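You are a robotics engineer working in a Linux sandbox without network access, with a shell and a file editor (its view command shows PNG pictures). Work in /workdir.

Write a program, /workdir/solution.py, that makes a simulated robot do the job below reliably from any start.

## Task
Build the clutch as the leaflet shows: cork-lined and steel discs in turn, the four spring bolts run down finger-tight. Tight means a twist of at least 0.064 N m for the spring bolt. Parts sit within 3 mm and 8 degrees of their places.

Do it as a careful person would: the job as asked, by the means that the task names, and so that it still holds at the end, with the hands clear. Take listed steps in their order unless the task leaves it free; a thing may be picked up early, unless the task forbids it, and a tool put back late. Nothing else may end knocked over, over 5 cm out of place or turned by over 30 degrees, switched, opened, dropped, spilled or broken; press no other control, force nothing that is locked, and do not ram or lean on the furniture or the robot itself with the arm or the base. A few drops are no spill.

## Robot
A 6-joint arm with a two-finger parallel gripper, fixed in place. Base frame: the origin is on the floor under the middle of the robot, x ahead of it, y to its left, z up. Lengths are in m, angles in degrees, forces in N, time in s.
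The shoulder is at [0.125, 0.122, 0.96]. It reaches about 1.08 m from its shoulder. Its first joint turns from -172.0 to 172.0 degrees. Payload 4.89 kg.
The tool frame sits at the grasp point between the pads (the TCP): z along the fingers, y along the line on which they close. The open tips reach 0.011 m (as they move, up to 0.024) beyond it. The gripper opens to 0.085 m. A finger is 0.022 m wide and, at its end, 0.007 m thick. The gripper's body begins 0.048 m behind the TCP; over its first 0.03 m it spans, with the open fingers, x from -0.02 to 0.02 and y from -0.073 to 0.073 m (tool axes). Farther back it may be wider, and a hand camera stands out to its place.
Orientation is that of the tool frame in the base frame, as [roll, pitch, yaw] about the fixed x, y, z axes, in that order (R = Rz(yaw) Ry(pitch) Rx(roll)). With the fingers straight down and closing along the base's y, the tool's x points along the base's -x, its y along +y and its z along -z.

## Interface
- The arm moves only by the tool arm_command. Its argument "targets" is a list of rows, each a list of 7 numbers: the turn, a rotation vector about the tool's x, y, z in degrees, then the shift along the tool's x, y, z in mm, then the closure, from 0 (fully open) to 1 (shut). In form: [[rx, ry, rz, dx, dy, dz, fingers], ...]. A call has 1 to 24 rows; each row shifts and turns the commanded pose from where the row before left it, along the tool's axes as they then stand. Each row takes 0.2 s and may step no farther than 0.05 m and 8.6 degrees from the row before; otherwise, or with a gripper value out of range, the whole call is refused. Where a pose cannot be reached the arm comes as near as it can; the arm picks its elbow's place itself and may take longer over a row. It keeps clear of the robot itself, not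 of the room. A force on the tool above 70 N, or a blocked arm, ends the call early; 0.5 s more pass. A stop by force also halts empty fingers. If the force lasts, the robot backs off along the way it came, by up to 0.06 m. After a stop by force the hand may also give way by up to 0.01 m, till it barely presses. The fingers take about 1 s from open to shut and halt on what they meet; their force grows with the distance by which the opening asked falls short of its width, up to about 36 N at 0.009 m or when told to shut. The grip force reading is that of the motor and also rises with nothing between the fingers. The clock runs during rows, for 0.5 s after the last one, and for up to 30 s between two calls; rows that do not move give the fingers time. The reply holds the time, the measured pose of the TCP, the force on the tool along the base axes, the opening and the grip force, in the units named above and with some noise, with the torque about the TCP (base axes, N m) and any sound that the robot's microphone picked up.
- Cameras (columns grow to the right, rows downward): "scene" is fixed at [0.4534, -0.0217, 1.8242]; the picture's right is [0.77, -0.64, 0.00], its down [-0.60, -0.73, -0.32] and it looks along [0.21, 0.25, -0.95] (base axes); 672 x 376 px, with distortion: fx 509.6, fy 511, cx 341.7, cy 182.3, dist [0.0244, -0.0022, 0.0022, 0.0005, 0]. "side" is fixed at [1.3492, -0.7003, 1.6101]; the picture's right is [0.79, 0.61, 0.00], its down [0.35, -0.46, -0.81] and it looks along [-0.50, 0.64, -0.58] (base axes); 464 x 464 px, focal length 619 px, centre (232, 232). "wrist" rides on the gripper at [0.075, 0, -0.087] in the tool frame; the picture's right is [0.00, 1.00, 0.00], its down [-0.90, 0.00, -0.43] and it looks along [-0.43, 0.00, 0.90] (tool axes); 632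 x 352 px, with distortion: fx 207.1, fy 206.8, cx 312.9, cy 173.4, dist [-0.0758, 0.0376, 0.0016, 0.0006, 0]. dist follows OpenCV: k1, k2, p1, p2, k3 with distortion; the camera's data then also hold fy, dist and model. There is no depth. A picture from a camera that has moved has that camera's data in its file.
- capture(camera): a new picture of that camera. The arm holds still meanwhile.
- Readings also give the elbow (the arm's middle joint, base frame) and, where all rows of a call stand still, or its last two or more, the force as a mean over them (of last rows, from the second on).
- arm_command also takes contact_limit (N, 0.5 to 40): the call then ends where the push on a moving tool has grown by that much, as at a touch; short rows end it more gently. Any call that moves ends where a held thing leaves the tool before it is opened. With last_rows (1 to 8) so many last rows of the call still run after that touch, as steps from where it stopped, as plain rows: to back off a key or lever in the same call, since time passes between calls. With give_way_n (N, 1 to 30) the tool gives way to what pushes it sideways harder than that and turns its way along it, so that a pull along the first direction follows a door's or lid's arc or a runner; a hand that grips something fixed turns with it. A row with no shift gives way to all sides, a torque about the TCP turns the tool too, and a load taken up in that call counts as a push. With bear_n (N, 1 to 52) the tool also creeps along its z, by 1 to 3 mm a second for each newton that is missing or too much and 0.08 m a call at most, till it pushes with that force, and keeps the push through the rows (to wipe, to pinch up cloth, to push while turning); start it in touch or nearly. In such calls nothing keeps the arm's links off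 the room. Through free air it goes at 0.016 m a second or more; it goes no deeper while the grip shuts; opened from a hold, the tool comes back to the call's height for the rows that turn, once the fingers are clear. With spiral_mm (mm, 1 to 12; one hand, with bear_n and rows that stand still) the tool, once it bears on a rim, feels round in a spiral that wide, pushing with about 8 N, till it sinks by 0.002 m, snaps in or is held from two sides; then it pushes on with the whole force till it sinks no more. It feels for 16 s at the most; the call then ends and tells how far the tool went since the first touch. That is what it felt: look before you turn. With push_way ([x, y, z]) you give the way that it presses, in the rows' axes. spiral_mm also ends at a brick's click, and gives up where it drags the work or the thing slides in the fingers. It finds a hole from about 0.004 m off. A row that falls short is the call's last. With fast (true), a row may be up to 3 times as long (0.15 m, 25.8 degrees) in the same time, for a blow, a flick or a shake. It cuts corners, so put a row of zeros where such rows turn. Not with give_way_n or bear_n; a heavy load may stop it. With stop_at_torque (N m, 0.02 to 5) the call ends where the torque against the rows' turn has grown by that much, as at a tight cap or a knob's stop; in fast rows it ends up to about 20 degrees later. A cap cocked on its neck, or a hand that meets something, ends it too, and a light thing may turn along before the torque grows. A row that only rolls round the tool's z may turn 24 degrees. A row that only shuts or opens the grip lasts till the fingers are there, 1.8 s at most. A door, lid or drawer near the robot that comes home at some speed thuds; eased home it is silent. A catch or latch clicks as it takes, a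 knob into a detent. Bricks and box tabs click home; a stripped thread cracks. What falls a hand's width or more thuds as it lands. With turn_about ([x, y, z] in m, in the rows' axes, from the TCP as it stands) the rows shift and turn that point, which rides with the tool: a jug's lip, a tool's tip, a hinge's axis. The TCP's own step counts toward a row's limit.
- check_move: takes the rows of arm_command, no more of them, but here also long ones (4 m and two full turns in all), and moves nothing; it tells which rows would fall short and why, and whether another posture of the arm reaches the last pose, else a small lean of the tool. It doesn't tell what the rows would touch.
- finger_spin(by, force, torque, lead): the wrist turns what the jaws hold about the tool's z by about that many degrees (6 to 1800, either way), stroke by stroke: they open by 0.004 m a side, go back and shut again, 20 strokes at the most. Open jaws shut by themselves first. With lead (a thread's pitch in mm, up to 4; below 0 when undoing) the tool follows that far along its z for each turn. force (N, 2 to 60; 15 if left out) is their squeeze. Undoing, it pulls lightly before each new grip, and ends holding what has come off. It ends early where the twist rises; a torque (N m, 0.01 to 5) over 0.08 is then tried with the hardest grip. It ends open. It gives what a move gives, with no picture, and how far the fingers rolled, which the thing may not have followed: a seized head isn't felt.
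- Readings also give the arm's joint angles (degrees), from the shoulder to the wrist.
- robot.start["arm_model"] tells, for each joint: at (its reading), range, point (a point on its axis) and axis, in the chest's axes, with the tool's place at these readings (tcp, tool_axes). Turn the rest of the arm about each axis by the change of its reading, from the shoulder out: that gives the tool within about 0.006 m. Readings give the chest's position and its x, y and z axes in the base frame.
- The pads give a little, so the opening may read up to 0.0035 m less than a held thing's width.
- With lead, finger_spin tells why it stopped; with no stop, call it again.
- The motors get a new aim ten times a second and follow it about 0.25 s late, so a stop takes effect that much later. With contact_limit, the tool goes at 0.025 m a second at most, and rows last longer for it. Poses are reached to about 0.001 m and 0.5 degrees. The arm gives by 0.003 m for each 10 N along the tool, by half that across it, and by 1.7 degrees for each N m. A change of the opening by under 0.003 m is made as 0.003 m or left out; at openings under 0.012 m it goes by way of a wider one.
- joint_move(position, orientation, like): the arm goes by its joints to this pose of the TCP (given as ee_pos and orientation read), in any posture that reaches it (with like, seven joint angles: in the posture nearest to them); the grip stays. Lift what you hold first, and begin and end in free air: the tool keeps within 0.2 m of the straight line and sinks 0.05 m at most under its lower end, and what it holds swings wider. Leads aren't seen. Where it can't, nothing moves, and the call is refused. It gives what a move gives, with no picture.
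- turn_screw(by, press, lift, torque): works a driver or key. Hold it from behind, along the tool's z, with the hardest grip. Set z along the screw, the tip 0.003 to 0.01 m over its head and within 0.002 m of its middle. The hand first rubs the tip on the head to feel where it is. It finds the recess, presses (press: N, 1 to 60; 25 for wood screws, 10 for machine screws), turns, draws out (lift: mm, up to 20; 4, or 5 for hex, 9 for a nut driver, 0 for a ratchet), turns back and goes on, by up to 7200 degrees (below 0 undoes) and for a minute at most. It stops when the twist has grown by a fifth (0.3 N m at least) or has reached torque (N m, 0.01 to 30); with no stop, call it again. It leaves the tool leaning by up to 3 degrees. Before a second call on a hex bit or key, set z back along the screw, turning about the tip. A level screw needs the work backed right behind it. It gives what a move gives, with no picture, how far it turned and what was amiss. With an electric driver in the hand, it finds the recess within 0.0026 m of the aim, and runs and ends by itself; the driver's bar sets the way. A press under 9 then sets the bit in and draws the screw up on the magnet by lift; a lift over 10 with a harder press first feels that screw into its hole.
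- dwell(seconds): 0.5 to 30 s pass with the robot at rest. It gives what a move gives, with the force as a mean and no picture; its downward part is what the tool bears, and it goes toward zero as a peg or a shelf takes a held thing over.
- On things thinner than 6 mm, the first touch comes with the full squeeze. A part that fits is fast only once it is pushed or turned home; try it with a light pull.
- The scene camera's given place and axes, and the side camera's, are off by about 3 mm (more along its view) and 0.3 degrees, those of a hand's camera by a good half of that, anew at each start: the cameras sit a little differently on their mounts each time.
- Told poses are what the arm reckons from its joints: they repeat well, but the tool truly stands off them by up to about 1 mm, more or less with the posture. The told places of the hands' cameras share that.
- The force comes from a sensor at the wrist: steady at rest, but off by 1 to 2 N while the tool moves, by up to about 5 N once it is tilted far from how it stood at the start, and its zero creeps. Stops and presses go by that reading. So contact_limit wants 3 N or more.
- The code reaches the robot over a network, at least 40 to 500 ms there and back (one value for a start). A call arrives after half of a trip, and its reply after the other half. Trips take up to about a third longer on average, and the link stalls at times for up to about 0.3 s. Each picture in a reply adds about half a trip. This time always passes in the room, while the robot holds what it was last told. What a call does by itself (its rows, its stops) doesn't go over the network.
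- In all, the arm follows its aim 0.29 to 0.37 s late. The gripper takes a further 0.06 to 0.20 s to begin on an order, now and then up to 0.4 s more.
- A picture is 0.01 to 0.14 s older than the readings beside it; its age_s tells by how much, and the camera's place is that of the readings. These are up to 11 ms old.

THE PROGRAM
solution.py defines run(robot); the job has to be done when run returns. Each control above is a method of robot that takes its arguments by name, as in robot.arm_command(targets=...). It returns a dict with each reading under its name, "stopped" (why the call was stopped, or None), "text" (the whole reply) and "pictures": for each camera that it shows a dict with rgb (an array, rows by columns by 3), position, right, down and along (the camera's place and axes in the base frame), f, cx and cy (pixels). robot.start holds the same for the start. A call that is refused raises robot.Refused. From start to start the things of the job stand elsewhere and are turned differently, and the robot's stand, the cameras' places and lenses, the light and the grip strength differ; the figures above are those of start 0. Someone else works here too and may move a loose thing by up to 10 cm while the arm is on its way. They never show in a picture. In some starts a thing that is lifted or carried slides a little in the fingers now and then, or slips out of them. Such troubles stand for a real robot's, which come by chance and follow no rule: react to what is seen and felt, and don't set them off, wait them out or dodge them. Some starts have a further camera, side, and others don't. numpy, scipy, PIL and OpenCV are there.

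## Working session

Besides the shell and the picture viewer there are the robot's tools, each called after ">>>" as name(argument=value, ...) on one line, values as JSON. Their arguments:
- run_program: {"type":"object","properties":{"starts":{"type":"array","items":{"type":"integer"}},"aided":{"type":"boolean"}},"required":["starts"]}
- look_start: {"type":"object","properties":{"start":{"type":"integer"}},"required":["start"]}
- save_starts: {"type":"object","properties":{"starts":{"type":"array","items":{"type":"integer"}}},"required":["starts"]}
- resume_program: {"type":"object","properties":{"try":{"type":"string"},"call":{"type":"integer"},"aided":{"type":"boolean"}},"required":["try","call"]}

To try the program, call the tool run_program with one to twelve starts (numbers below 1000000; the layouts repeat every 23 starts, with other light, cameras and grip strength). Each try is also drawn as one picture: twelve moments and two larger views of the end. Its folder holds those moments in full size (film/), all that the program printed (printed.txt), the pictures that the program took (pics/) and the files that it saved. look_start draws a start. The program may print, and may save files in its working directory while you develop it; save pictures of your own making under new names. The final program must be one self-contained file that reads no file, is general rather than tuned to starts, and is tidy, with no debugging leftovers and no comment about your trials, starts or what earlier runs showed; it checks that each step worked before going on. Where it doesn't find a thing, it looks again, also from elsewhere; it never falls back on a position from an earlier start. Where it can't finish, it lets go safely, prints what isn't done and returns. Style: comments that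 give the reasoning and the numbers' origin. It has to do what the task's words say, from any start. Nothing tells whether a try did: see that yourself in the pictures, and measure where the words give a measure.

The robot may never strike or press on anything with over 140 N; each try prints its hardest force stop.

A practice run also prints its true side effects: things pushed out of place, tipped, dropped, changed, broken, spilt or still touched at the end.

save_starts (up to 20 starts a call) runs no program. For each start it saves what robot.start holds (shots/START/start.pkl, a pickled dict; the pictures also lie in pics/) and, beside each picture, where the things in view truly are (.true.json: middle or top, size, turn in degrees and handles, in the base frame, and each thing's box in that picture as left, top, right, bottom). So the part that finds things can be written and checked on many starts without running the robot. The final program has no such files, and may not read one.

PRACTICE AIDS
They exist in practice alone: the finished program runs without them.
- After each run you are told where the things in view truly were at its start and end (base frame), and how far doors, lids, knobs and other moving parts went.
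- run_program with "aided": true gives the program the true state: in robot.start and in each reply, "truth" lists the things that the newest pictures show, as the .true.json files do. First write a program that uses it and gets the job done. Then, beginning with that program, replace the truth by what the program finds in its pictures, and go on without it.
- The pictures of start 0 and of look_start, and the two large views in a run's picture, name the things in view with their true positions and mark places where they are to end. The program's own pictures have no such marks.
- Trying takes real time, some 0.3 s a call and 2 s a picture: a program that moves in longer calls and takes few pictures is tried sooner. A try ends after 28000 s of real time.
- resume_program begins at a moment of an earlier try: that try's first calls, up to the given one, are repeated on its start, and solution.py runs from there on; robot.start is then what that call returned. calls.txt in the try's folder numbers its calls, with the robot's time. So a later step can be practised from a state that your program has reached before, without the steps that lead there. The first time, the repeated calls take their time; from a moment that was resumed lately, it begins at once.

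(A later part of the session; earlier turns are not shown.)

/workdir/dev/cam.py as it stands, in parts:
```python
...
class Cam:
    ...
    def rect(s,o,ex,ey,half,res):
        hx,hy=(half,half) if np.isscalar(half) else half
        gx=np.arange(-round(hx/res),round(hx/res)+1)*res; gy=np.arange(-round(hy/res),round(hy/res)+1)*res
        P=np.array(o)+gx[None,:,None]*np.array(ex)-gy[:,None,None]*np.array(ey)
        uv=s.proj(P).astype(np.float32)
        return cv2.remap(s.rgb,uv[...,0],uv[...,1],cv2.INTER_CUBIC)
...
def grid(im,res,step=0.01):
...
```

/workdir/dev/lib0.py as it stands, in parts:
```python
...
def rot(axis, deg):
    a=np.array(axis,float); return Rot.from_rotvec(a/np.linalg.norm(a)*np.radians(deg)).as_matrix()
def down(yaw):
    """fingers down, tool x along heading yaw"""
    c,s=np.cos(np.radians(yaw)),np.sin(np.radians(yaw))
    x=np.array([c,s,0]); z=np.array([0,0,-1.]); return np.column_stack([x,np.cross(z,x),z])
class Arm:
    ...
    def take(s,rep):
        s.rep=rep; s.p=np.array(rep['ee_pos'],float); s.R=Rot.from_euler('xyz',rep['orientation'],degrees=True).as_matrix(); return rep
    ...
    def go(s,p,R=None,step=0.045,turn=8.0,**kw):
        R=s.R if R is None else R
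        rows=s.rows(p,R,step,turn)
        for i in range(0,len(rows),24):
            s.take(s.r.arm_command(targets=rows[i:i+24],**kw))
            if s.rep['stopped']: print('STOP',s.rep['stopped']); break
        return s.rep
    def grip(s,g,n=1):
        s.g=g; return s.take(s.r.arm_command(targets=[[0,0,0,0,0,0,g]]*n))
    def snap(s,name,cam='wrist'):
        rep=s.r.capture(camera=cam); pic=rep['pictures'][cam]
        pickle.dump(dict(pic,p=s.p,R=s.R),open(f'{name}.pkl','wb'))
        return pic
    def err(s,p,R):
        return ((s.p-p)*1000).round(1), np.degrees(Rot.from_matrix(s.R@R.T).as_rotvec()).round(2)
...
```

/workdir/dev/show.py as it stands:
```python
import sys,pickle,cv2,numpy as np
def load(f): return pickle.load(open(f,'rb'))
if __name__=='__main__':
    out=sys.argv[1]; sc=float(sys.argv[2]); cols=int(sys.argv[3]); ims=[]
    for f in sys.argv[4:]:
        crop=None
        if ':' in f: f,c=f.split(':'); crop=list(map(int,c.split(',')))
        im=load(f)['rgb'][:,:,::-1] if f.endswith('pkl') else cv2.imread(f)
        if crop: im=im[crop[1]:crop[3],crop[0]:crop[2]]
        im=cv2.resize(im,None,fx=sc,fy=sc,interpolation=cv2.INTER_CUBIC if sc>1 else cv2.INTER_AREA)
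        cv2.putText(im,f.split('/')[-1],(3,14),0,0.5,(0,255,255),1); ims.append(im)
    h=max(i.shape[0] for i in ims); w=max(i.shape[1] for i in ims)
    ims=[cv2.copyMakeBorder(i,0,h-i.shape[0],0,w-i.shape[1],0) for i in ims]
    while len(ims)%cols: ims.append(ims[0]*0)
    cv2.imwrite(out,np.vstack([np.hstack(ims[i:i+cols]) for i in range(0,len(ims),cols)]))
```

View /workdir/v/a.png

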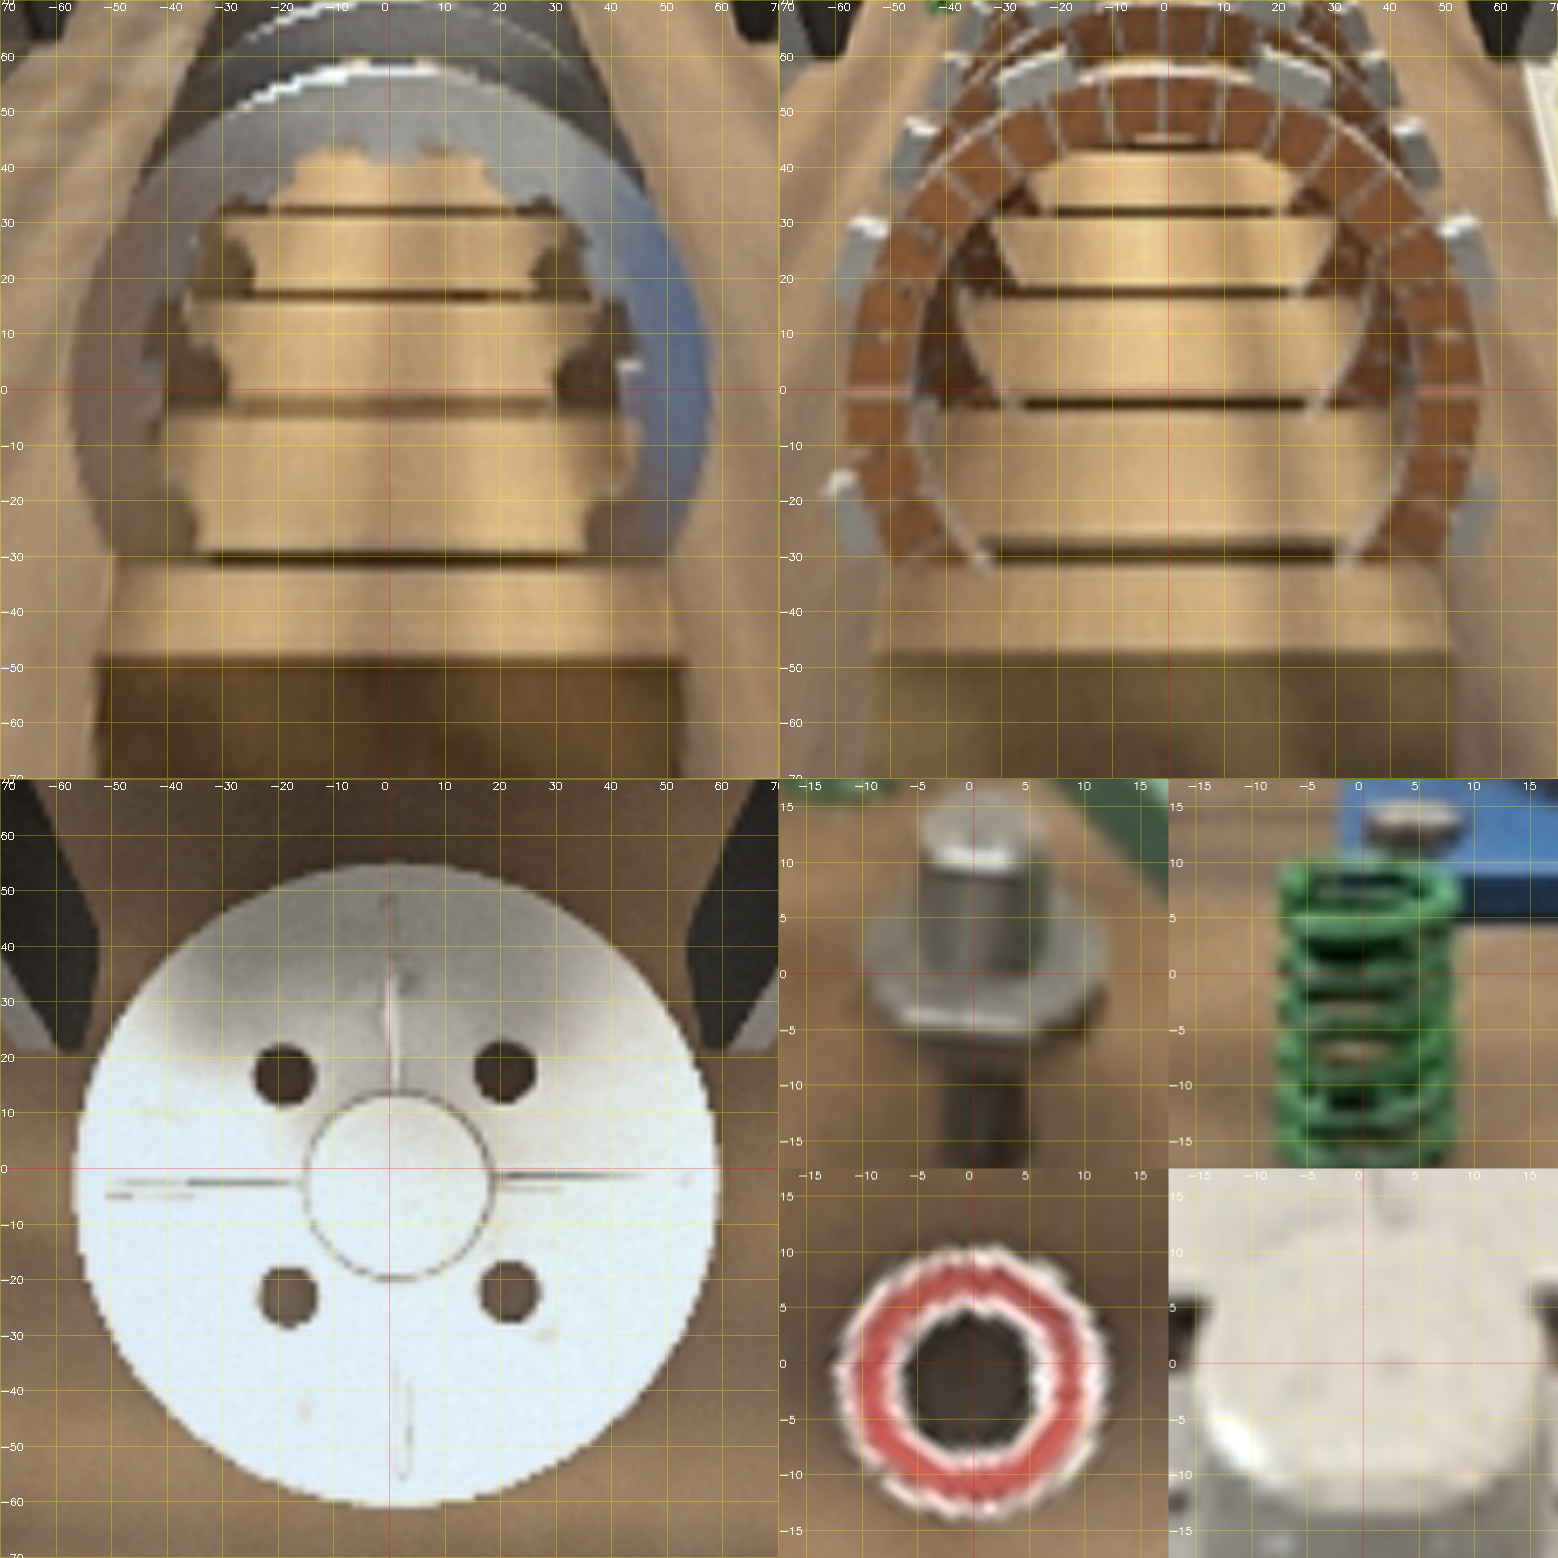

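```bash
cd /workdir
cat dev/lib0.py > solution.py; cat >> solution.py <<'EOF'
def run(robot):
    a=Arm(robot)
    o=np.array([0.477,0.378,0]); u=np.array([1,-1,0])/2**.5; v=np.array([1,1,0])/2**.5; Z=np.array([0,0,1.])
    B=np.array([0.6814,0.1994,0.0])
    p=B+0.90*Z; R=down(225)
    for i in range(5):
        a.go(p,R); print('go',a.err(p,R),a.rep['time'])
    for i in range(3):
        a.grip(0); print('zero',a.err(p,R),a.rep['time'])
    for d in [0.2,0.2,0.2,-0.2,-0.2,-0.2,0.5,0.5,-0.5,-0.5,2,-2,10,-10]:
        a.take(robot.arm_command(targets=[[0,0,0,d,0,0,0]])); print('step',d,a.err(p,R))
    for yaw in [225,315,45,315,225,135]:
        for h in [0.90,0.865]:
            a.go(B+h*Z,down(yaw)); a.snap(f'cal_{yaw}_{int(h*1000)}'); print(yaw,a.rep['joint angles'],a.err(B+h*Z,down(yaw)))
    a.go(B+0.95*Z,down(225))
    for g in [0.2,0.4,0.6,0.7,0.8,0.85,0.9,1.0,0.9,0.85,0.8,0.5]:
        a.grip(g); print(g,a.rep['grip_width'],a.rep['grip_force'],a.rep['time'])
    pic=robot.start['pictures']['scene']
    p=pic['position']+pic['along']*0.42
    z=np.array([1,1,0])/2**.5; x=Z; R=np.column_stack([x,np.cross(z,x),z])
    a.go(np.array([0.6,0.15,1.2]),R); a.go(p+0.06*z,R); print(a.rep['text'])
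    for g in [0,0.5,0.8,1]:
        a.grip(g); a.snap(f'grip{int(g*10)}','scene'); a.snap(f'wgrip{int(g*10)}')
    a.go(a.p,R@rot(Z,90)); a.snap('gripside','scene')
EOF
```

```text
(no output)
```

>>> run_program(starts=[0])

```text
start 0: the program ran to its end; ended at 78 s after 75 calls; force stops 0; side effects: none; picture: runs/005_start0/film.png
truly, at the start (base frame, m): cork-lined disc middle [0.392, 0.463, 0.819], turned 45.0 degrees; steel disc middle [0.499, 0.357, 0.818], turned 135.0 degrees; cork-lined disc middle [0.414, 0.442, 0.819], turned 45.0 degrees; steel disc middle [0.52, 0.336, 0.818], turned 135.0 degrees; cork-lined disc middle [0.435, 0.421, 0.819], turned 45.0 degrees; steel disc middle [0.541, 0.315, 0.818], turned 135.0 degrees; cork-lined disc middle [0.456, 0.4, 0.819], turned 45.0 degrees; steel disc middle [0.562, 0.294, 0.818], turned -45.0 degrees; cork-lined disc middle [0.477, 0.378, 0.819], turned 45.0 degrees; push piece middle [0.927, -0.165, 0.765], turned 24.0 degrees; release bearing middle [0.869, -0.216, 0.754], turned 91.0 degrees; pressure plate middle [0.851, 0.079, 0.76], turned -44.0 degrees; clutch spring middle [0.921, 0.137, 0.763], turned 102.0 degrees; clutch spring middle [0.887, -0.118, 0.763], turned -145.0 degrees; clutch spring middle [0.518, 0.161, 0.763], turned 2.0 degrees; clutch spring middle [0.983, -0.128, 0.763], turned -7.0 degrees
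truly, at the end (base frame, m): cork-lined disc middle [0.392, 0.463, 0.819], turned 45.0 degrees; steel disc middle [0.499, 0.357, 0.818], turned 135.0 degrees; cork-lined disc middle [0.414, 0.442, 0.819], turned 45.0 degrees; steel disc middle [0.52, 0.336, 0.818], turned 135.0 degrees; cork-lined disc middle [0.435, 0.421, 0.819], turned 45.0 degrees; steel disc middle [0.541, 0.315, 0.818], turned 135.0 degrees; cork-lined disc middle [0.456, 0.4, 0.819], turned 45.0 degrees; steel disc middle [0.562, 0.294, 0.818], turned -45.0 degrees; cork-lined disc middle [0.477, 0.378, 0.819], turned 45.0 degrees; push piece middle [0.927, -0.165, 0.765], turned 24.0 degrees; release bearing middle [0.869, -0.216, 0.754], turned 91.0 degrees; pressure plate middle [0.851, 0.079, 0.76], turned -44.0 degrees; clutch spring middle [0.921, 0.137, 0.763], turned 102.0 degrees; clutch spring middle [0.887, -0.118, 0.763], turned -145.0 degrees; clutch spring middle [0.518, 0.161, 0.763], turned 2.0 degrees; clutch spring middle [0.983, -0.128, 0.763], turned -7.0 degrees
0.14,  0.1 ]))
step -0.5 (array([-0.5, -0.3, -0.1]), array([-0.  ,  0.14,  0.1 ]))
step -0.5 (array([ 0. ,  0.4, -0.1]), array([-0.  ,  0.14,  0.1 ]))
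step 2 (array([-1.3, -1.1,  0.2]), array([-0.  ,  0.14,  0.1 ]))
step -2 (array([0.3, 0.5, 0.2]), array([-0.  ,  0.14,  0.1 ]))
step 10 (array([-7. , -6.3, -0.2]), array([-0.  ,  0.14,  0.1 ]))
step -10 (array([-0.1, -0.1,  0.1]), array([-0.  ,  0.14,  0.1 ]))
225 [5.9, 27.8, 0.0, 91.8, 119.5, 90.0, -39.2] (array([-0.2, -0.1,  0. ]), array([-0.  ,  0.14,  0.1 ]))
225 [6.0, 30.5, 0.0, 93.7, 124.0, 90.0, -38.6] (array([ 0.6,  0.6, -0.9]), array([ 0.  ,  0.14, -0.4 ]))
315 [5.9, 27.7, 0.0, 91.9, 119.8, 90.0, -129.5] (array([ 0.1, -0.4,  0.5]), array([ 0.  , -0.14,  0.4 ]))
315 [6.0, 30.2, 0.0, 94.0, 124.3, 90.0, -128.8] (array([-1. ,  0.4, -0.1]), array([ 0. , -0. , -0.2]))
45 [6.0, 28.9, 0.0, 92.8, 121.8, 89.9, -175.2] (array([  0.3,   0.9, -16.3]), array([ 9.00e-02,  4.00e-02, -4.38e+01]))
45 [6.2, 28.9, 0.0, 93.2, 122.4, 90.3, -175.5] (array([-0.7,  1.1, 17.6]), array([ -0.12,  -0.5 , -43.4 ]))
315 [6.0, 27.8, 0.0, 91.7, 119.6, 90.0, -128.6] (array([0.8, 0.9, 0.5]), array([ 0.07, -0.07, -0.4 ]))
315 [5.9, 30.3, 0.0, 93.7, 123.7, 89.9, -129.3] (array([-0.1, -0.4,  0. ]), array([-0.  ,  0.28,  0.2 ]))
225 [5.9, 27.6, 0.0, 92.2, 120.1, 90.0, -38.8] (array([-0.2, -0.6,  0.3]), array([ 0.07, -0.35, -0.3 ]))
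225 [5.9, 30.4, 0.0, 93.6, 123.6, 89.9, -39.4] (array([-0.7,  0. , -0.3]), array([-0.  ,  0.42,  0.4 ]))
135 [5.9, 27.7, 0.0, 92.1, 120.1, 89.9, 51.0] (array([ 0. ,  0. , -0.3]), array([ 0.21, -0.21, -0.1 ]))
135 [6.0, 30.3, 0.0, 93.8, 123.9, 90.2, 51.0] (array([-0.3, -0.4, -0.3]), array([-0.28,  0.14, -0.  ]))
0.2 0.0685 0.0 47.9
0.4 0.0512 0.0 49.2
0.6 0.0344 0.0 50.5
0.7 0.0252 0.1 51.8
0.8 0.0172 0.0 52.9
0.85 0.0125 0.0 54.0
0.9 0.0088 0.1 54.9
1.0 0.0 28.5 56.0
0.9 0.008 0.0 57.3
0.85 0.0127 0.0 58.4
0.8 0.0168 0.0 59.5
0.5 0.0428 0.1 60.8
time: 68.0
ee_pos: [0.5859, 0.1314, 1.3987]
orientation: [-9.0, -88.6, -125.9]
contact_force: [-1.3, -0.1, -2.0]
wrist_torque: [0.15, -0.26, -0.17]
grip_width: 0.0428
grip_force: 0.0
joint angles: [-28.4, -5.6, 0.0, 108.9, 198.2, 16.6, -175.0]
elbow: [0.027, 0.0262, 1.3831]
out of reach, approached as far as the arm can: row 6 (row 6: joint 6 at its end (1 is at the shoulder); short by 0.028 m and 3.0 degrees)
joints allow a turn about the tool's z of: [350.0, 0.0]
chest position: [-0.0001, -0.0001, 0.96]
chest axes: [[1.0, 0.0, 0.0], [0.0, 1.0, 0.0], [0.0, 0.0, 1.0]]
```

```bash
cd /workdir; head -22 runs/005_start0/printed.txt; R=runs/005_start0; python3 dev/show.py v/a.png 1 3 $R/grip0.pkl $R/grip8.pkl $R/gripside.pkl $R/wgrip5.pkl $R/wgrip8.pkl $R/wgrip10.pkl $R/cal_225_900.pkl $R/cal_225_865.pkl $R/cal_315_865.pkl
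```

```text
go (array([ 0. ,  0.3, -0.4]), array([-0.07,  0.21,  0.2 ])) 2.6
go (array([-0.1,  0.5,  0.8]), array([ 0.35, -0.21, -0.4 ])) 3.5
go (array([ 0. , -1. , -0.1]), array([-0.  ,  0.14,  0.1 ])) 4.4
go (array([-0.1,  0.2,  0.1]), array([-0.35, -0.21,  0.1 ])) 5.3
go (array([-0.1,  0.3,  0.1]), array([-0.  ,  0.14,  0.1 ])) 6.3
zero (array([0. , 0.3, 0.1]), array([-0.  ,  0.14,  0.1 ])) 7.2
zero (array([0. , 0.3, 0.1]), array([-0.  ,  0.14,  0.1 ])) 8.1
zero (array([0. , 0.3, 0.1]), array([-0.  ,  0.14,  0.1 ])) 9.0
step 0.2 (array([0. , 0.3, 0.1]), array([-0.  ,  0.14,  0.1 ]))
step 0.2 (array([0. , 0.3, 0.1]), array([-0.  ,  0.14,  0.1 ]))
step 0.2 (array([0. , 0.3, 0.1]), array([-0.  ,  0.14,  0.1 ]))
step -0.2 (array([0. , 0.3, 0.1]), array([-0.  ,  0.14,  0.1 ]))
step -0.2 (array([0. , 0.3, 0.1]), array([-0.  ,  0.14,  0.1 ]))
step -0.2 (array([0. , 0.3, 0.1]), array([-0.  ,  0.14,  0.1 ]))
step 0.5 (array([0. , 0.3, 0.1]), array([-0.  ,  0.14,  0.1 ]))
step 0.5 (array([-0.5, -0.3,  0. ]), array([-0.  ,  0.14,  0.1 ]))
step -0.5 (array([-0.5, -0.3, -0.1]), array([-0.  ,  0.14,  0.1 ]))
step -0.5 (array([ 0. ,  0.4, -0.1]), array([-0.  ,  0.14,  0.1 ]))
step 2 (array([-1.3, -1.1,  0.2]), array([-0.  ,  0.14,  0.1 ]))
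step -2 (array([0.3, 0.5, 0.2]), array([-0.  ,  0.14,  0.1 ]))
step 10 (array([-7. , -6.3, -0.2]), array([-0.  ,  0.14,  0.1 ]))
step -10 (array([-0.1, -0.1,  0.1]), array([-0.  ,  0.14,  0.1 ]))
```

View /workdir/v/a.png

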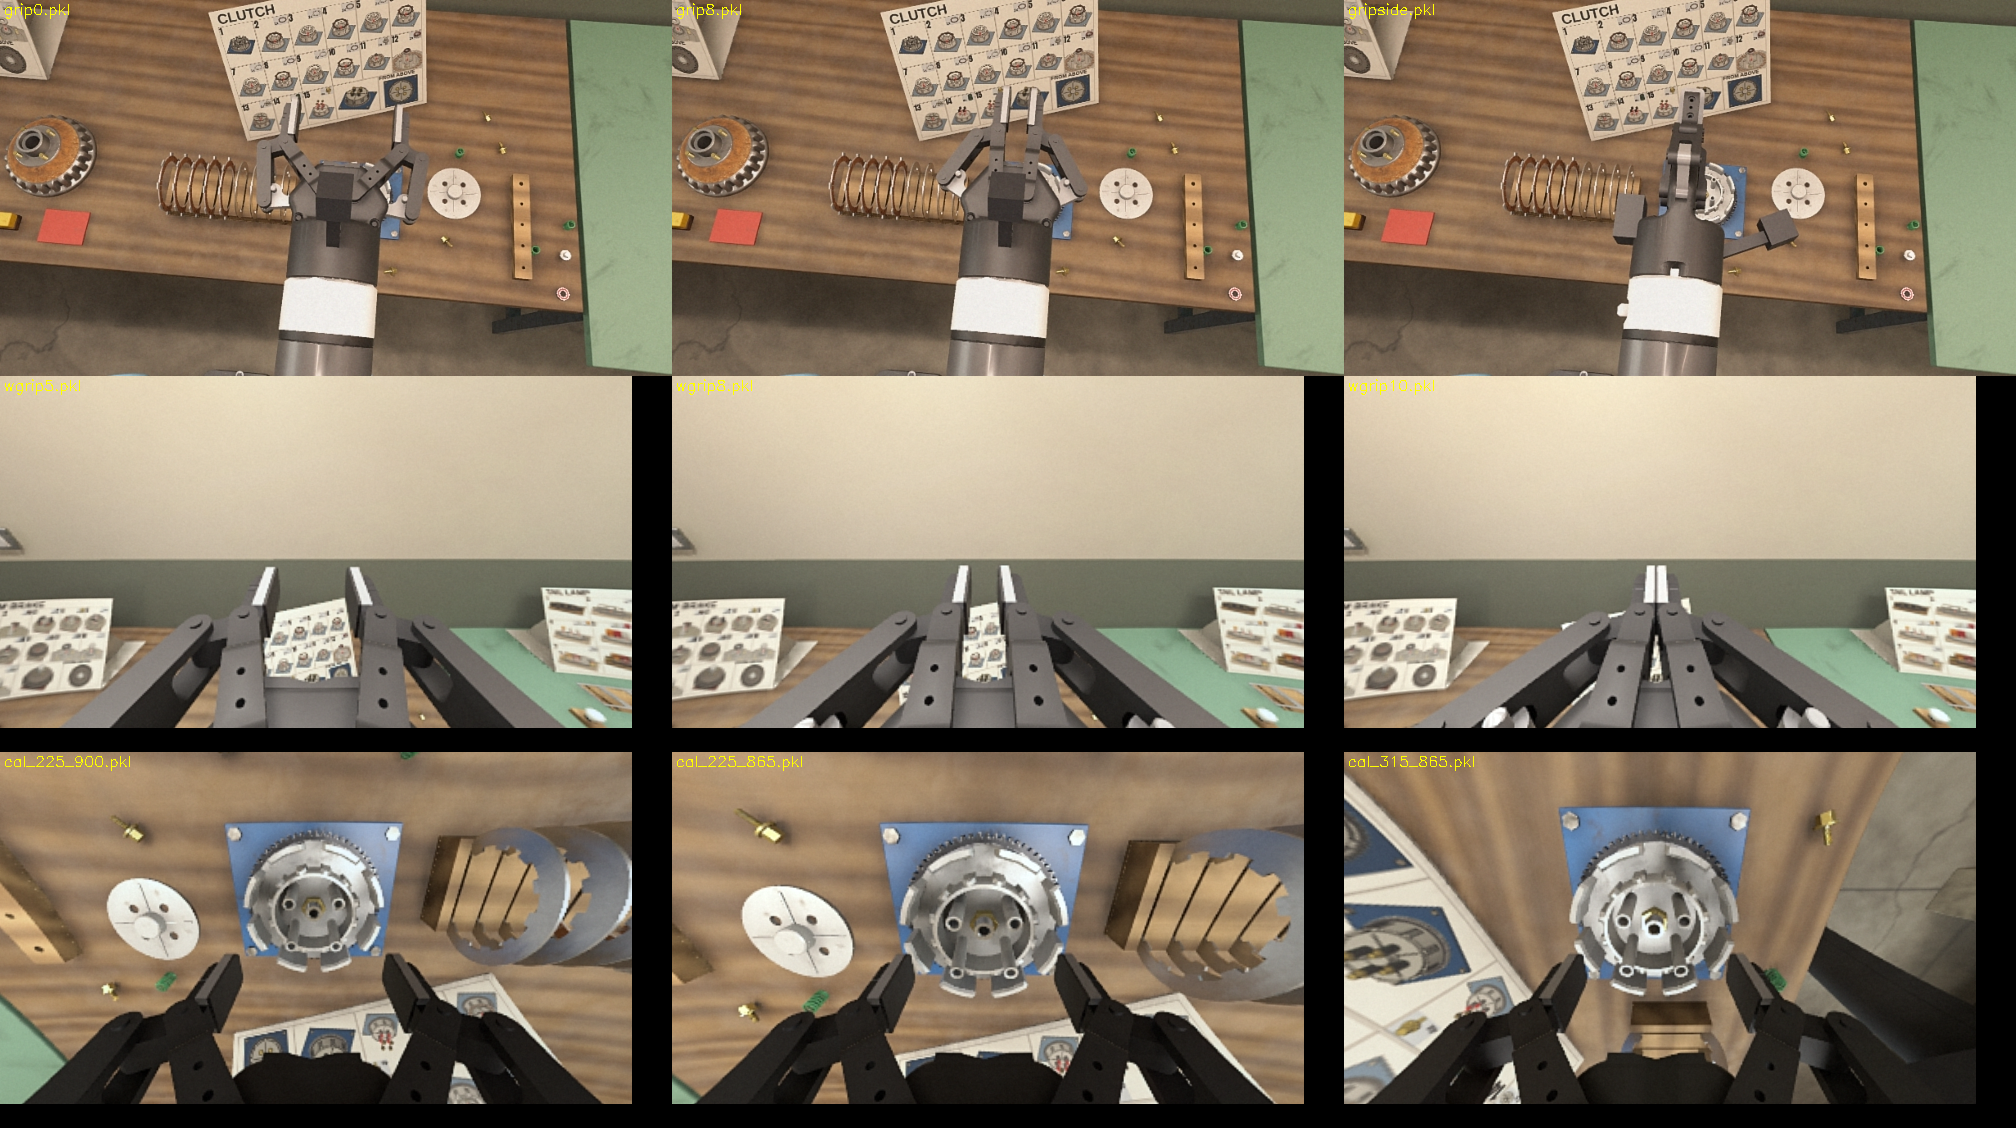

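```bash
cd /workdir; cat > dev/m4.py <<'EOF'
from cam import *
R='../runs/005_start0/'
r=0.00025; out=[]
for n,ax in [('grip0',1),('grip8',1),('gripside',0)]:
    c=Cam(R+n+'.pkl'); p=c.pic['p']; T=c.pic['R']
    out.append(grid(c.rect(p-0.07*T[:,2],T[:,ax],T[:,2],(0.08 if ax else 0.1,0.11),r),r))
cv2.imwrite('../v/a.png',np.hstack(out))
EOF
(cd dev; python3 m4.py)
cat dev/lib0.py > solution.py; cat >> solution.py <<'EOF'
def run(robot):
    a=Arm(robot)
    B=np.array([0.6814,0.1994,0.0]); Z=np.array([0,0,1.])
    cp,cR=a.p.copy(),a.R.copy()
    def to(p,R,extra=0,**kw):
        nonlocal cp,cR
        rows=a.rows(p,R,p0=cp,R0=cR)+[[0]*7]*extra
        a.take(robot.arm_command(targets=rows,**kw)); cp,cR=p,R
        return a.err(p,R)
    p=B+0.95*Z; R=down(225)
    print(to(p,R))
    rng=np.random.default_rng(0)
    for size in [0.3,0.3,0.3,0.3,0.6,0.6,0.6,0.6,1,1,1,1,2,2,2,2,5,5,5,5,20,20,20,20,60,60,60]:
        d=rng.normal(size=3); d*=size/np.linalg.norm(d)
        print('T',d.round(1),*to(cp+d/1000,cR))
    print(to(p,R))
    for size in [0.2,0.2,0.2,0.5,0.5,0.5,1,1,1,3,3,3,10,10,10]:
        d=rng.normal(size=3); d*=size/np.linalg.norm(d)
        print('R',d.round(1),*to(cp,rot(d,size)@cR))
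    print(to(p,R))
    for k in range(4):
        print('back',*to(p+rng.normal(size=3)*0.03,R@rot(rng.normal(size=3),15)),*to(p,R,2),*to(p,R,2))
    for k in range(8):
        print('x',*to(cp+[0.00025,0,0],R))
    for k in range(8):
        print('-x',*to(cp-[0.00025,0,0],R))
EOF
```

```text
(no output)
```

>>> run_program(starts=[0])

```text
start 0: the program ran to its end; ended at 76 s after 73 calls; force stops 0; side effects: none; picture: runs/006_start0/film.png
truly, at the start (base frame, m): cork-lined disc middle [0.392, 0.463, 0.819], turned 45.0 degrees; steel disc middle [0.499, 0.357, 0.818], turned 135.0 degrees; cork-lined disc middle [0.414, 0.442, 0.819], turned 45.0 degrees; steel disc middle [0.52, 0.336, 0.818], turned 135.0 degrees; cork-lined disc middle [0.435, 0.421, 0.819], turned 45.0 degrees; steel disc middle [0.541, 0.315, 0.818], turned 135.0 degrees; cork-lined disc middle [0.456, 0.4, 0.819], turned 45.0 degrees; steel disc middle [0.562, 0.294, 0.818], turned -45.0 degrees; cork-lined disc middle [0.477, 0.378, 0.819], turned 45.0 degrees; push piece middle [0.927, -0.165, 0.765], turned 24.0 degrees; release bearing middle [0.869, -0.216, 0.754], turned 91.0 degrees; pressure plate middle [0.851, 0.079, 0.76], turned -44.0 degrees; clutch spring middle [0.921, 0.137, 0.763], turned 102.0 degrees; clutch spring middle [0.887, -0.118, 0.763], turned -145.0 degrees; clutch spring middle [0.518, 0.161, 0.763], turned 2.0 degrees; clutch spring middle [0.983, -0.128, 0.763], turned -7.0 degrees
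truly, at the end (base frame, m): cork-lined disc middle [0.392, 0.463, 0.819], turned 45.0 degrees; steel disc middle [0.499, 0.357, 0.818], turned 135.0 degrees; cork-lined disc middle [0.414, 0.442, 0.819], turned 45.0 degrees; steel disc middle [0.52, 0.336, 0.818], turned 135.0 degrees; cork-lined disc middle [0.435, 0.421, 0.819], turned 45.0 degrees; steel disc middle [0.541, 0.315, 0.818], turned 135.0 degrees; cork-lined disc middle [0.456, 0.4, 0.819], turned 45.0 degrees; steel disc middle [0.562, 0.294, 0.818], turned -45.0 degrees; cork-lined disc middle [0.477, 0.378, 0.819], turned 45.0 degrees; push piece middle [0.927, -0.165, 0.765], turned 24.0 degrees; release bearing middle [0.869, -0.216, 0.754], turned 91.0 degrees; pressure plate middle [0.851, 0.079, 0.76], turned -44.0 degrees; clutch spring middle [0.921, 0.137, 0.763], turned 102.0 degrees; clutch spring middle [0.887, -0.118, 0.763], turned -145.0 degrees; clutch spring middle [0.518, 0.161, 0.763], turned 2.0 degrees; clutch spring middle [0.983, -0.128, 0.763], turned -7.0 degrees
.6  1.4  1.5] [0.9 0.2 0.6] [-0.07  0.07 -0.1 ]
T [ 2.3 -3.9 -2.2] [ 0.4 -0.2  0.5] [-0.07  0.07 -0.1 ]
T [ -4.1 -10.9  16.2] [0.2 0.3 0.1] [-0.  -0.  -0.1]
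T [-15.3  10.1  -8. ] [ 0.5  0.1 -0.3] [-0.07  0.07 -0.1 ]
T [14.7 12.2  5.9] [0.1 0.2 0.3] [-0.07  0.07 -0.1 ]
T [-19.1   0.5   5.9] [ 0.2  0.1 -0.4] [-0.  -0.  -0.1]
T [ 27.8 -17.1  50.4] [ 0.3 -0.2  0.1] [ 0.    0.14 -0.1 ]
T [-45.3 -22.7  32.1] [ 0.2  0.2 -0.3] [-0.  -0.  -0.1]
T [ 1.5 59.7  5.6] [0.  0.9 0.3] [-0.21  0.07 -0.1 ]
(array([ 0.3, -0.3, -0.8]), array([ 0.  ,  0.14, -0.1 ]))
R [-0.1 -0.1 -0.2] [ 0.  -0.1 -0.3] [0.03 0.13 0.07]
R [-0.2  0.1  0.1] [ 0.  -0.1 -0.3] [ 0.19  0.05 -0.01]
R [ 0.1 -0.1  0.1] [ 0.  -0.1 -0.3] [ 0.08  0.11 -0.16]
R [-0.1  0.5 -0.1] [ 0.  -0.1 -0.3] [ 0.16 -0.36 -0.03]
R [-0.3  0.1  0.4] [ 0.1 -0.1 -0.4] [ 0.1  -0.1   0.07]
R [ 0.1 -0.2 -0.5] [ 0.1 -0.1 -0.4] [0.04 0.09 0.03]
R [-0.8  0.3  0.6] [ 0.1 -0.2 -0.4] [ 0.12 -0.33 -0.02]
R [-0.1 -0.8  0.6] [ 0.  -0.2 -0.3] [-0.11  0.08 -0.13]
R [-0.8 -0.4  0.4] [ 0.1 -0.3 -0.4] [0.28 0.1  0.09]
R [-2.9  0.5 -0.7] [ 0.3 -0.2 -0.1] [ 0.24 -0.23  0.2 ]
R [ 1.4 -0.9  2.5] [ 0.4 -0.2 -0.1] [-0.09 -0.11  0.09]
R [ 1.2 -1.3  2.4] [ 0.2 -0.5  0. ] [ 0.01  0.08 -0.15]
R [4.5 5.2 7.2] [ 0.4 -0.7 -0.2] [ 0.23 -0.15 -0.07]
R [6.8 7.3 0.7] [ 0.6 -0.4  0.2] [ 0.27 -0.06 -0.18]
R [-8.8 -0.8 -4.7] [-0.5 -0.1  0.1] [-0.17  0.01  0.06]
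(array([ 0. , -0.3,  0.4]), array([ 0.21, -0.21,  0.  ]))
back [ 0.3 -0.2 -0. ] [-0.09 -0.09  0.05] [ 0.1 -0.2 -0.2] [-0.07  0.07  0.  ] [ 0.1 -0.2 -0.1] [-0. -0.  0.]
back [ 0.3 -0.2  0.7] [ 0.03 -0.29  0.29] [ 0.3 -0.1 -0.1] [ 0.28 -0.14  0.2 ] [ 0.3 -0.1 -0.1] [ 0.21 -0.07  0.2 ]
back [ 0.2 -0.6  0.1] [ 0.02 -0.26  0.13] [ 0.2 -0.3  0.1] [ 0.   0.  -0.2] [ 0.2 -0.2  0. ] [ 0.   0.  -0.2]
back [ 0.8 -0.3  0.3] [-0.08  0.22 -0.21] [ 0.3 -0.2  0.7] [ 0.   -0.14  0.2 ] [ 0.4 -0.3  0.7] [ 0.07 -0.21  0.1 ]
x [ 0.1 -0.2  0.7] [ 0.07 -0.21  0.1 ]
x [-0.1 -0.3  0.6] [ 0.07 -0.21  0.1 ]
x [ 0.4 -0.6  0.6] [ 0.07 -0.21  0.1 ]
x [ 0.1 -0.6  0.7] [ 0.07 -0.21  0.1 ]
x [0.2 0.  0.5] [ 0.   -0.14  0.1 ]
x [0.  0.  0.6] [ 0.07 -0.21  0.1 ]
x [ 0.6 -0.7  0.6] [ 0.07 -0.21  0.1 ]
x [ 0.3 -0.7  0.7] [ 0.07 -0.21  0.1 ]
-x [ 0.6 -0.7  0.7] [ 0.07 -0.21  0.1 ]
-x [ 0.8 -0.7  0.7] [ 0.07 -0.21  0.1 ]
-x [0.3 0.2 0.8] [ 0.07 -0.21  0.1 ]
-x [0.5 0.1 0.7] [ 0.07 -0.21  0.1 ]
-x [0.8 0.1 0.7] [ 0.07 -0.21  0.1 ]
-x [ 0.2 -0.6  0.7] [ 0.07 -0.21  0.1 ]
-x [ 0.5 -0.6  0.6] [ 0.07 -0.21  0.1 ]
-x [0.1 0.  0.5] [ 0.07 -0.21  0.1 ]
```

```bash
cd /workdir; cat runs/006_start0/printed.txt | sed 's/array//g'
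```

```text
(([0.1, 0.1, 0.3]), ([-0.07,  0.07, -0.1 ]))
T [ 0.1 -0.1  0.3] [0.  0.2 0. ] [-0.07  0.07 -0.1 ]
T [ 0.  -0.2  0.2] [-0.   0.3 -0.3] [-0.07  0.07 -0.1 ]
T [ 0.2  0.2 -0.1] [-0.2  0.1 -0.1] [-0.07  0.07 -0.1 ]
T [-0.3 -0.1  0. ] [ 0.   0.3 -0. ] [-0.07  0.07 -0.1 ]
T [-0.5 -0.  -0.3] [0.6 0.3 0.2] [-0.07  0.07 -0.1 ]
T [-0.5 -0.3 -0.2] [ 0.3 -0.   0.5] [-0.07  0.07 -0.1 ]
T [ 0.2  0.6 -0.1] [ 0.1 -0.6  0.5] [-0.07  0.07 -0.1 ]
T [ 0.5 -0.3  0.1] [0.1 0.5 0.3] [-0.07  0.07 -0.1 ]
T [ 0.8  0.1 -0.6] [ 0.3 -0.3 -0.1] [-0.07  0.07 -0.1 ]
T [-0.9 -0.4  0.2] [-0.4  0.   1. ] [-0.07  0.07 -0.1 ]
T [-1.  -0.2 -0.2] [0.7 0.2 0. ] [-0.07  0.07 -0.1 ]
T [0.8 0.3 0.5] [-0.2  0.   0.5] [-0.07  0.07 -0.1 ]
T [-1.3 -0.3  1.5] [-0.4  0.1  0. ] [-0.07  0.07 -0.1 ]
T [ 1.2 -1.   1.2] [ 0.2 -0.2 -0.1] [-0.07  0.07 -0.1 ]
T [1.7 1.  0.3] [ 0.1  0.5 -0.5] [-0.07  0.07 -0.1 ]
T [-0.3  1.2  1.6] [ 0.3 -0.8  0.1] [-0.07  0.07 -0.1 ]
T [4.  2.9 0.8] [0.7 0.1 0.5] [-0.07  0.07 -0.1 ]
T [-4.4 -0.   2.4] [ 0.5 -0.5  0.3] [-0.  -0.  -0.1]
T [-4.6  1.4  1.5] [0.9 0.2 0.6] [-0.07  0.07 -0.1 ]
T [ 2.3 -3.9 -2.2] [ 0.4 -0.2  0.5] [-0.07  0.07 -0.1 ]
T [ -4.1 -10.9  16.2] [0.2 0.3 0.1] [-0.  -0.  -0.1]
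T [-15.3  10.1  -8. ] [ 0.5  0.1 -0.3] [-0.07  0.07 -0.1 ]
T [14.7 12.2  5.9] [0.1 0.2 0.3] [-0.07  0.07 -0.1 ]
T [-19.1   0.5   5.9] [ 0.2  0.1 -0.4] [-0.  -0.  -0.1]
T [ 27.8 -17.1  50.4] [ 0.3 -0.2  0.1] [ 0.    0.14 -0.1 ]
T [-45.3 -22.7  32.1] [ 0.2  0.2 -0.3] [-0.  -0.  -0.1]
T [ 1.5 59.7  5.6] [0.  0.9 0.3] [-0.21  0.07 -0.1 ]
(([ 0.3, -0.3, -0.8]), ([ 0.  ,  0.14, -0.1 ]))
R [-0.1 -0.1 -0.2] [ 0.  -0.1 -0.3] [0.03 0.13 0.07]
R [-0.2  0.1  0.1] [ 0.  -0.1 -0.3] [ 0.19  0.05 -0.01]
R [ 0.1 -0.1  0.1] [ 0.  -0.1 -0.3] [ 0.08  0.11 -0.16]
R [-0.1  0.5 -0.1] [ 0.  -0.1 -0.3] [ 0.16 -0.36 -0.03]
R [-0.3  0.1  0.4] [ 0.1 -0.1 -0.4] [ 0.1  -0.1   0.07]
R [ 0.1 -0.2 -0.5] [ 0.1 -0.1 -0.4] [0.04 0.09 0.03]
R [-0.8  0.3  0.6] [ 0.1 -0.2 -0.4] [ 0.12 -0.33 -0.02]
R [-0.1 -0.8  0.6] [ 0.  -0.2 -0.3] [-0.11  0.08 -0.13]
R [-0.8 -0.4  0.4] [ 0.1 -0.3 -0.4] [0.28 0.1  0.09]
R [-2.9  0.5 -0.7] [ 0.3 -0.2 -0.1] [ 0.24 -0.23  0.2 ]
R [ 1.4 -0.9  2.5] [ 0.4 -0.2 -0.1] [-0.09 -0.11  0.09]
R [ 1.2 -1.3  2.4] [ 0.2 -0.5  0. ] [ 0.01  0.08 -0.15]
R [4.5 5.2 7.2] [ 0.4 -0.7 -0.2] [ 0.23 -0.15 -0.07]
R [6.8 7.3 0.7] [ 0.6 -0.4  0.2] [ 0.27 -0.06 -0.18]
R [-8.8 -0.8 -4.7] [-0.5 -0.1  0.1] [-0.17  0.01  0.06]
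(([ 0. , -0.3,  0.4]), ([ 0.21, -0.21,  0.  ]))
back [ 0.3 -0.2 -0. ] [-0.09 -0.09  0.05] [ 0.1 -0.2 -0.2] [-0.07  0.07  0.  ] [ 0.1 -0.2 -0.1] [-0. -0.  0.]
back [ 0.3 -0.2  0.7] [ 0.03 -0.29  0.29] [ 0.3 -0.1 -0.1] [ 0.28 -0.14  0.2 ] [ 0.3 -0.1 -0.1] [ 0.21 -0.07  0.2 ]
back [ 0.2 -0.6  0.1] [ 0.02 -0.26  0.13] [ 0.2 -0.3  0.1] [ 0.   0.  -0.2] [ 0.2 -0.2  0. ] [ 0.   0.  -0.2]
back [ 0.8 -0.3  0.3] [-0.08  0.22 -0.21] [ 0.3 -0.2  0.7] [ 0.   -0.14  0.2 ] [ 0.4 -0.3  0.7] [ 0.07 -0.21  0.1 ]
x [ 0.1 -0.2  0.7] [ 0.07 -0.21  0.1 ]
x [-0.1 -0.3  0.6] [ 0.07 -0.21  0.1 ]
x [ 0.4 -0.6  0.6] [ 0.07 -0.21  0.1 ]
x [ 0.1 -0.6  0.7] [ 0.07 -0.21  0.1 ]
x [0.2 0.  0.5] [ 0.   -0.14  0.1 ]
x [0.  0.  0.6] [ 0.07 -0.21  0.1 ]
x [ 0.6 -0.7  0.6] [ 0.07 -0.21  0.1 ]
x [ 0.3 -0.7  0.7] [ 0.07 -0.21  0.1 ]
-x [ 0.6 -0.7  0.7] [ 0.07 -0.21  0.1 ]
-x [ 0.8 -0.7  0.7] [ 0.07 -0.21  0.1 ]
-x [0.3 0.2 0.8] [ 0.07 -0.21  0.1 ]
-x [0.5 0.1 0.7] [ 0.07 -0.21  0.1 ]
-x [0.8 0.1 0.7] [ 0.07 -0.21  0.1 ]
-x [ 0.2 -0.6  0.7] [ 0.07 -0.21  0.1 ]
-x [ 0.5 -0.6  0.6] [ 0.07 -0.21  0.1 ]
-x [0.1 0.  0.5] [ 0.07 -0.21  0.1 ]
```

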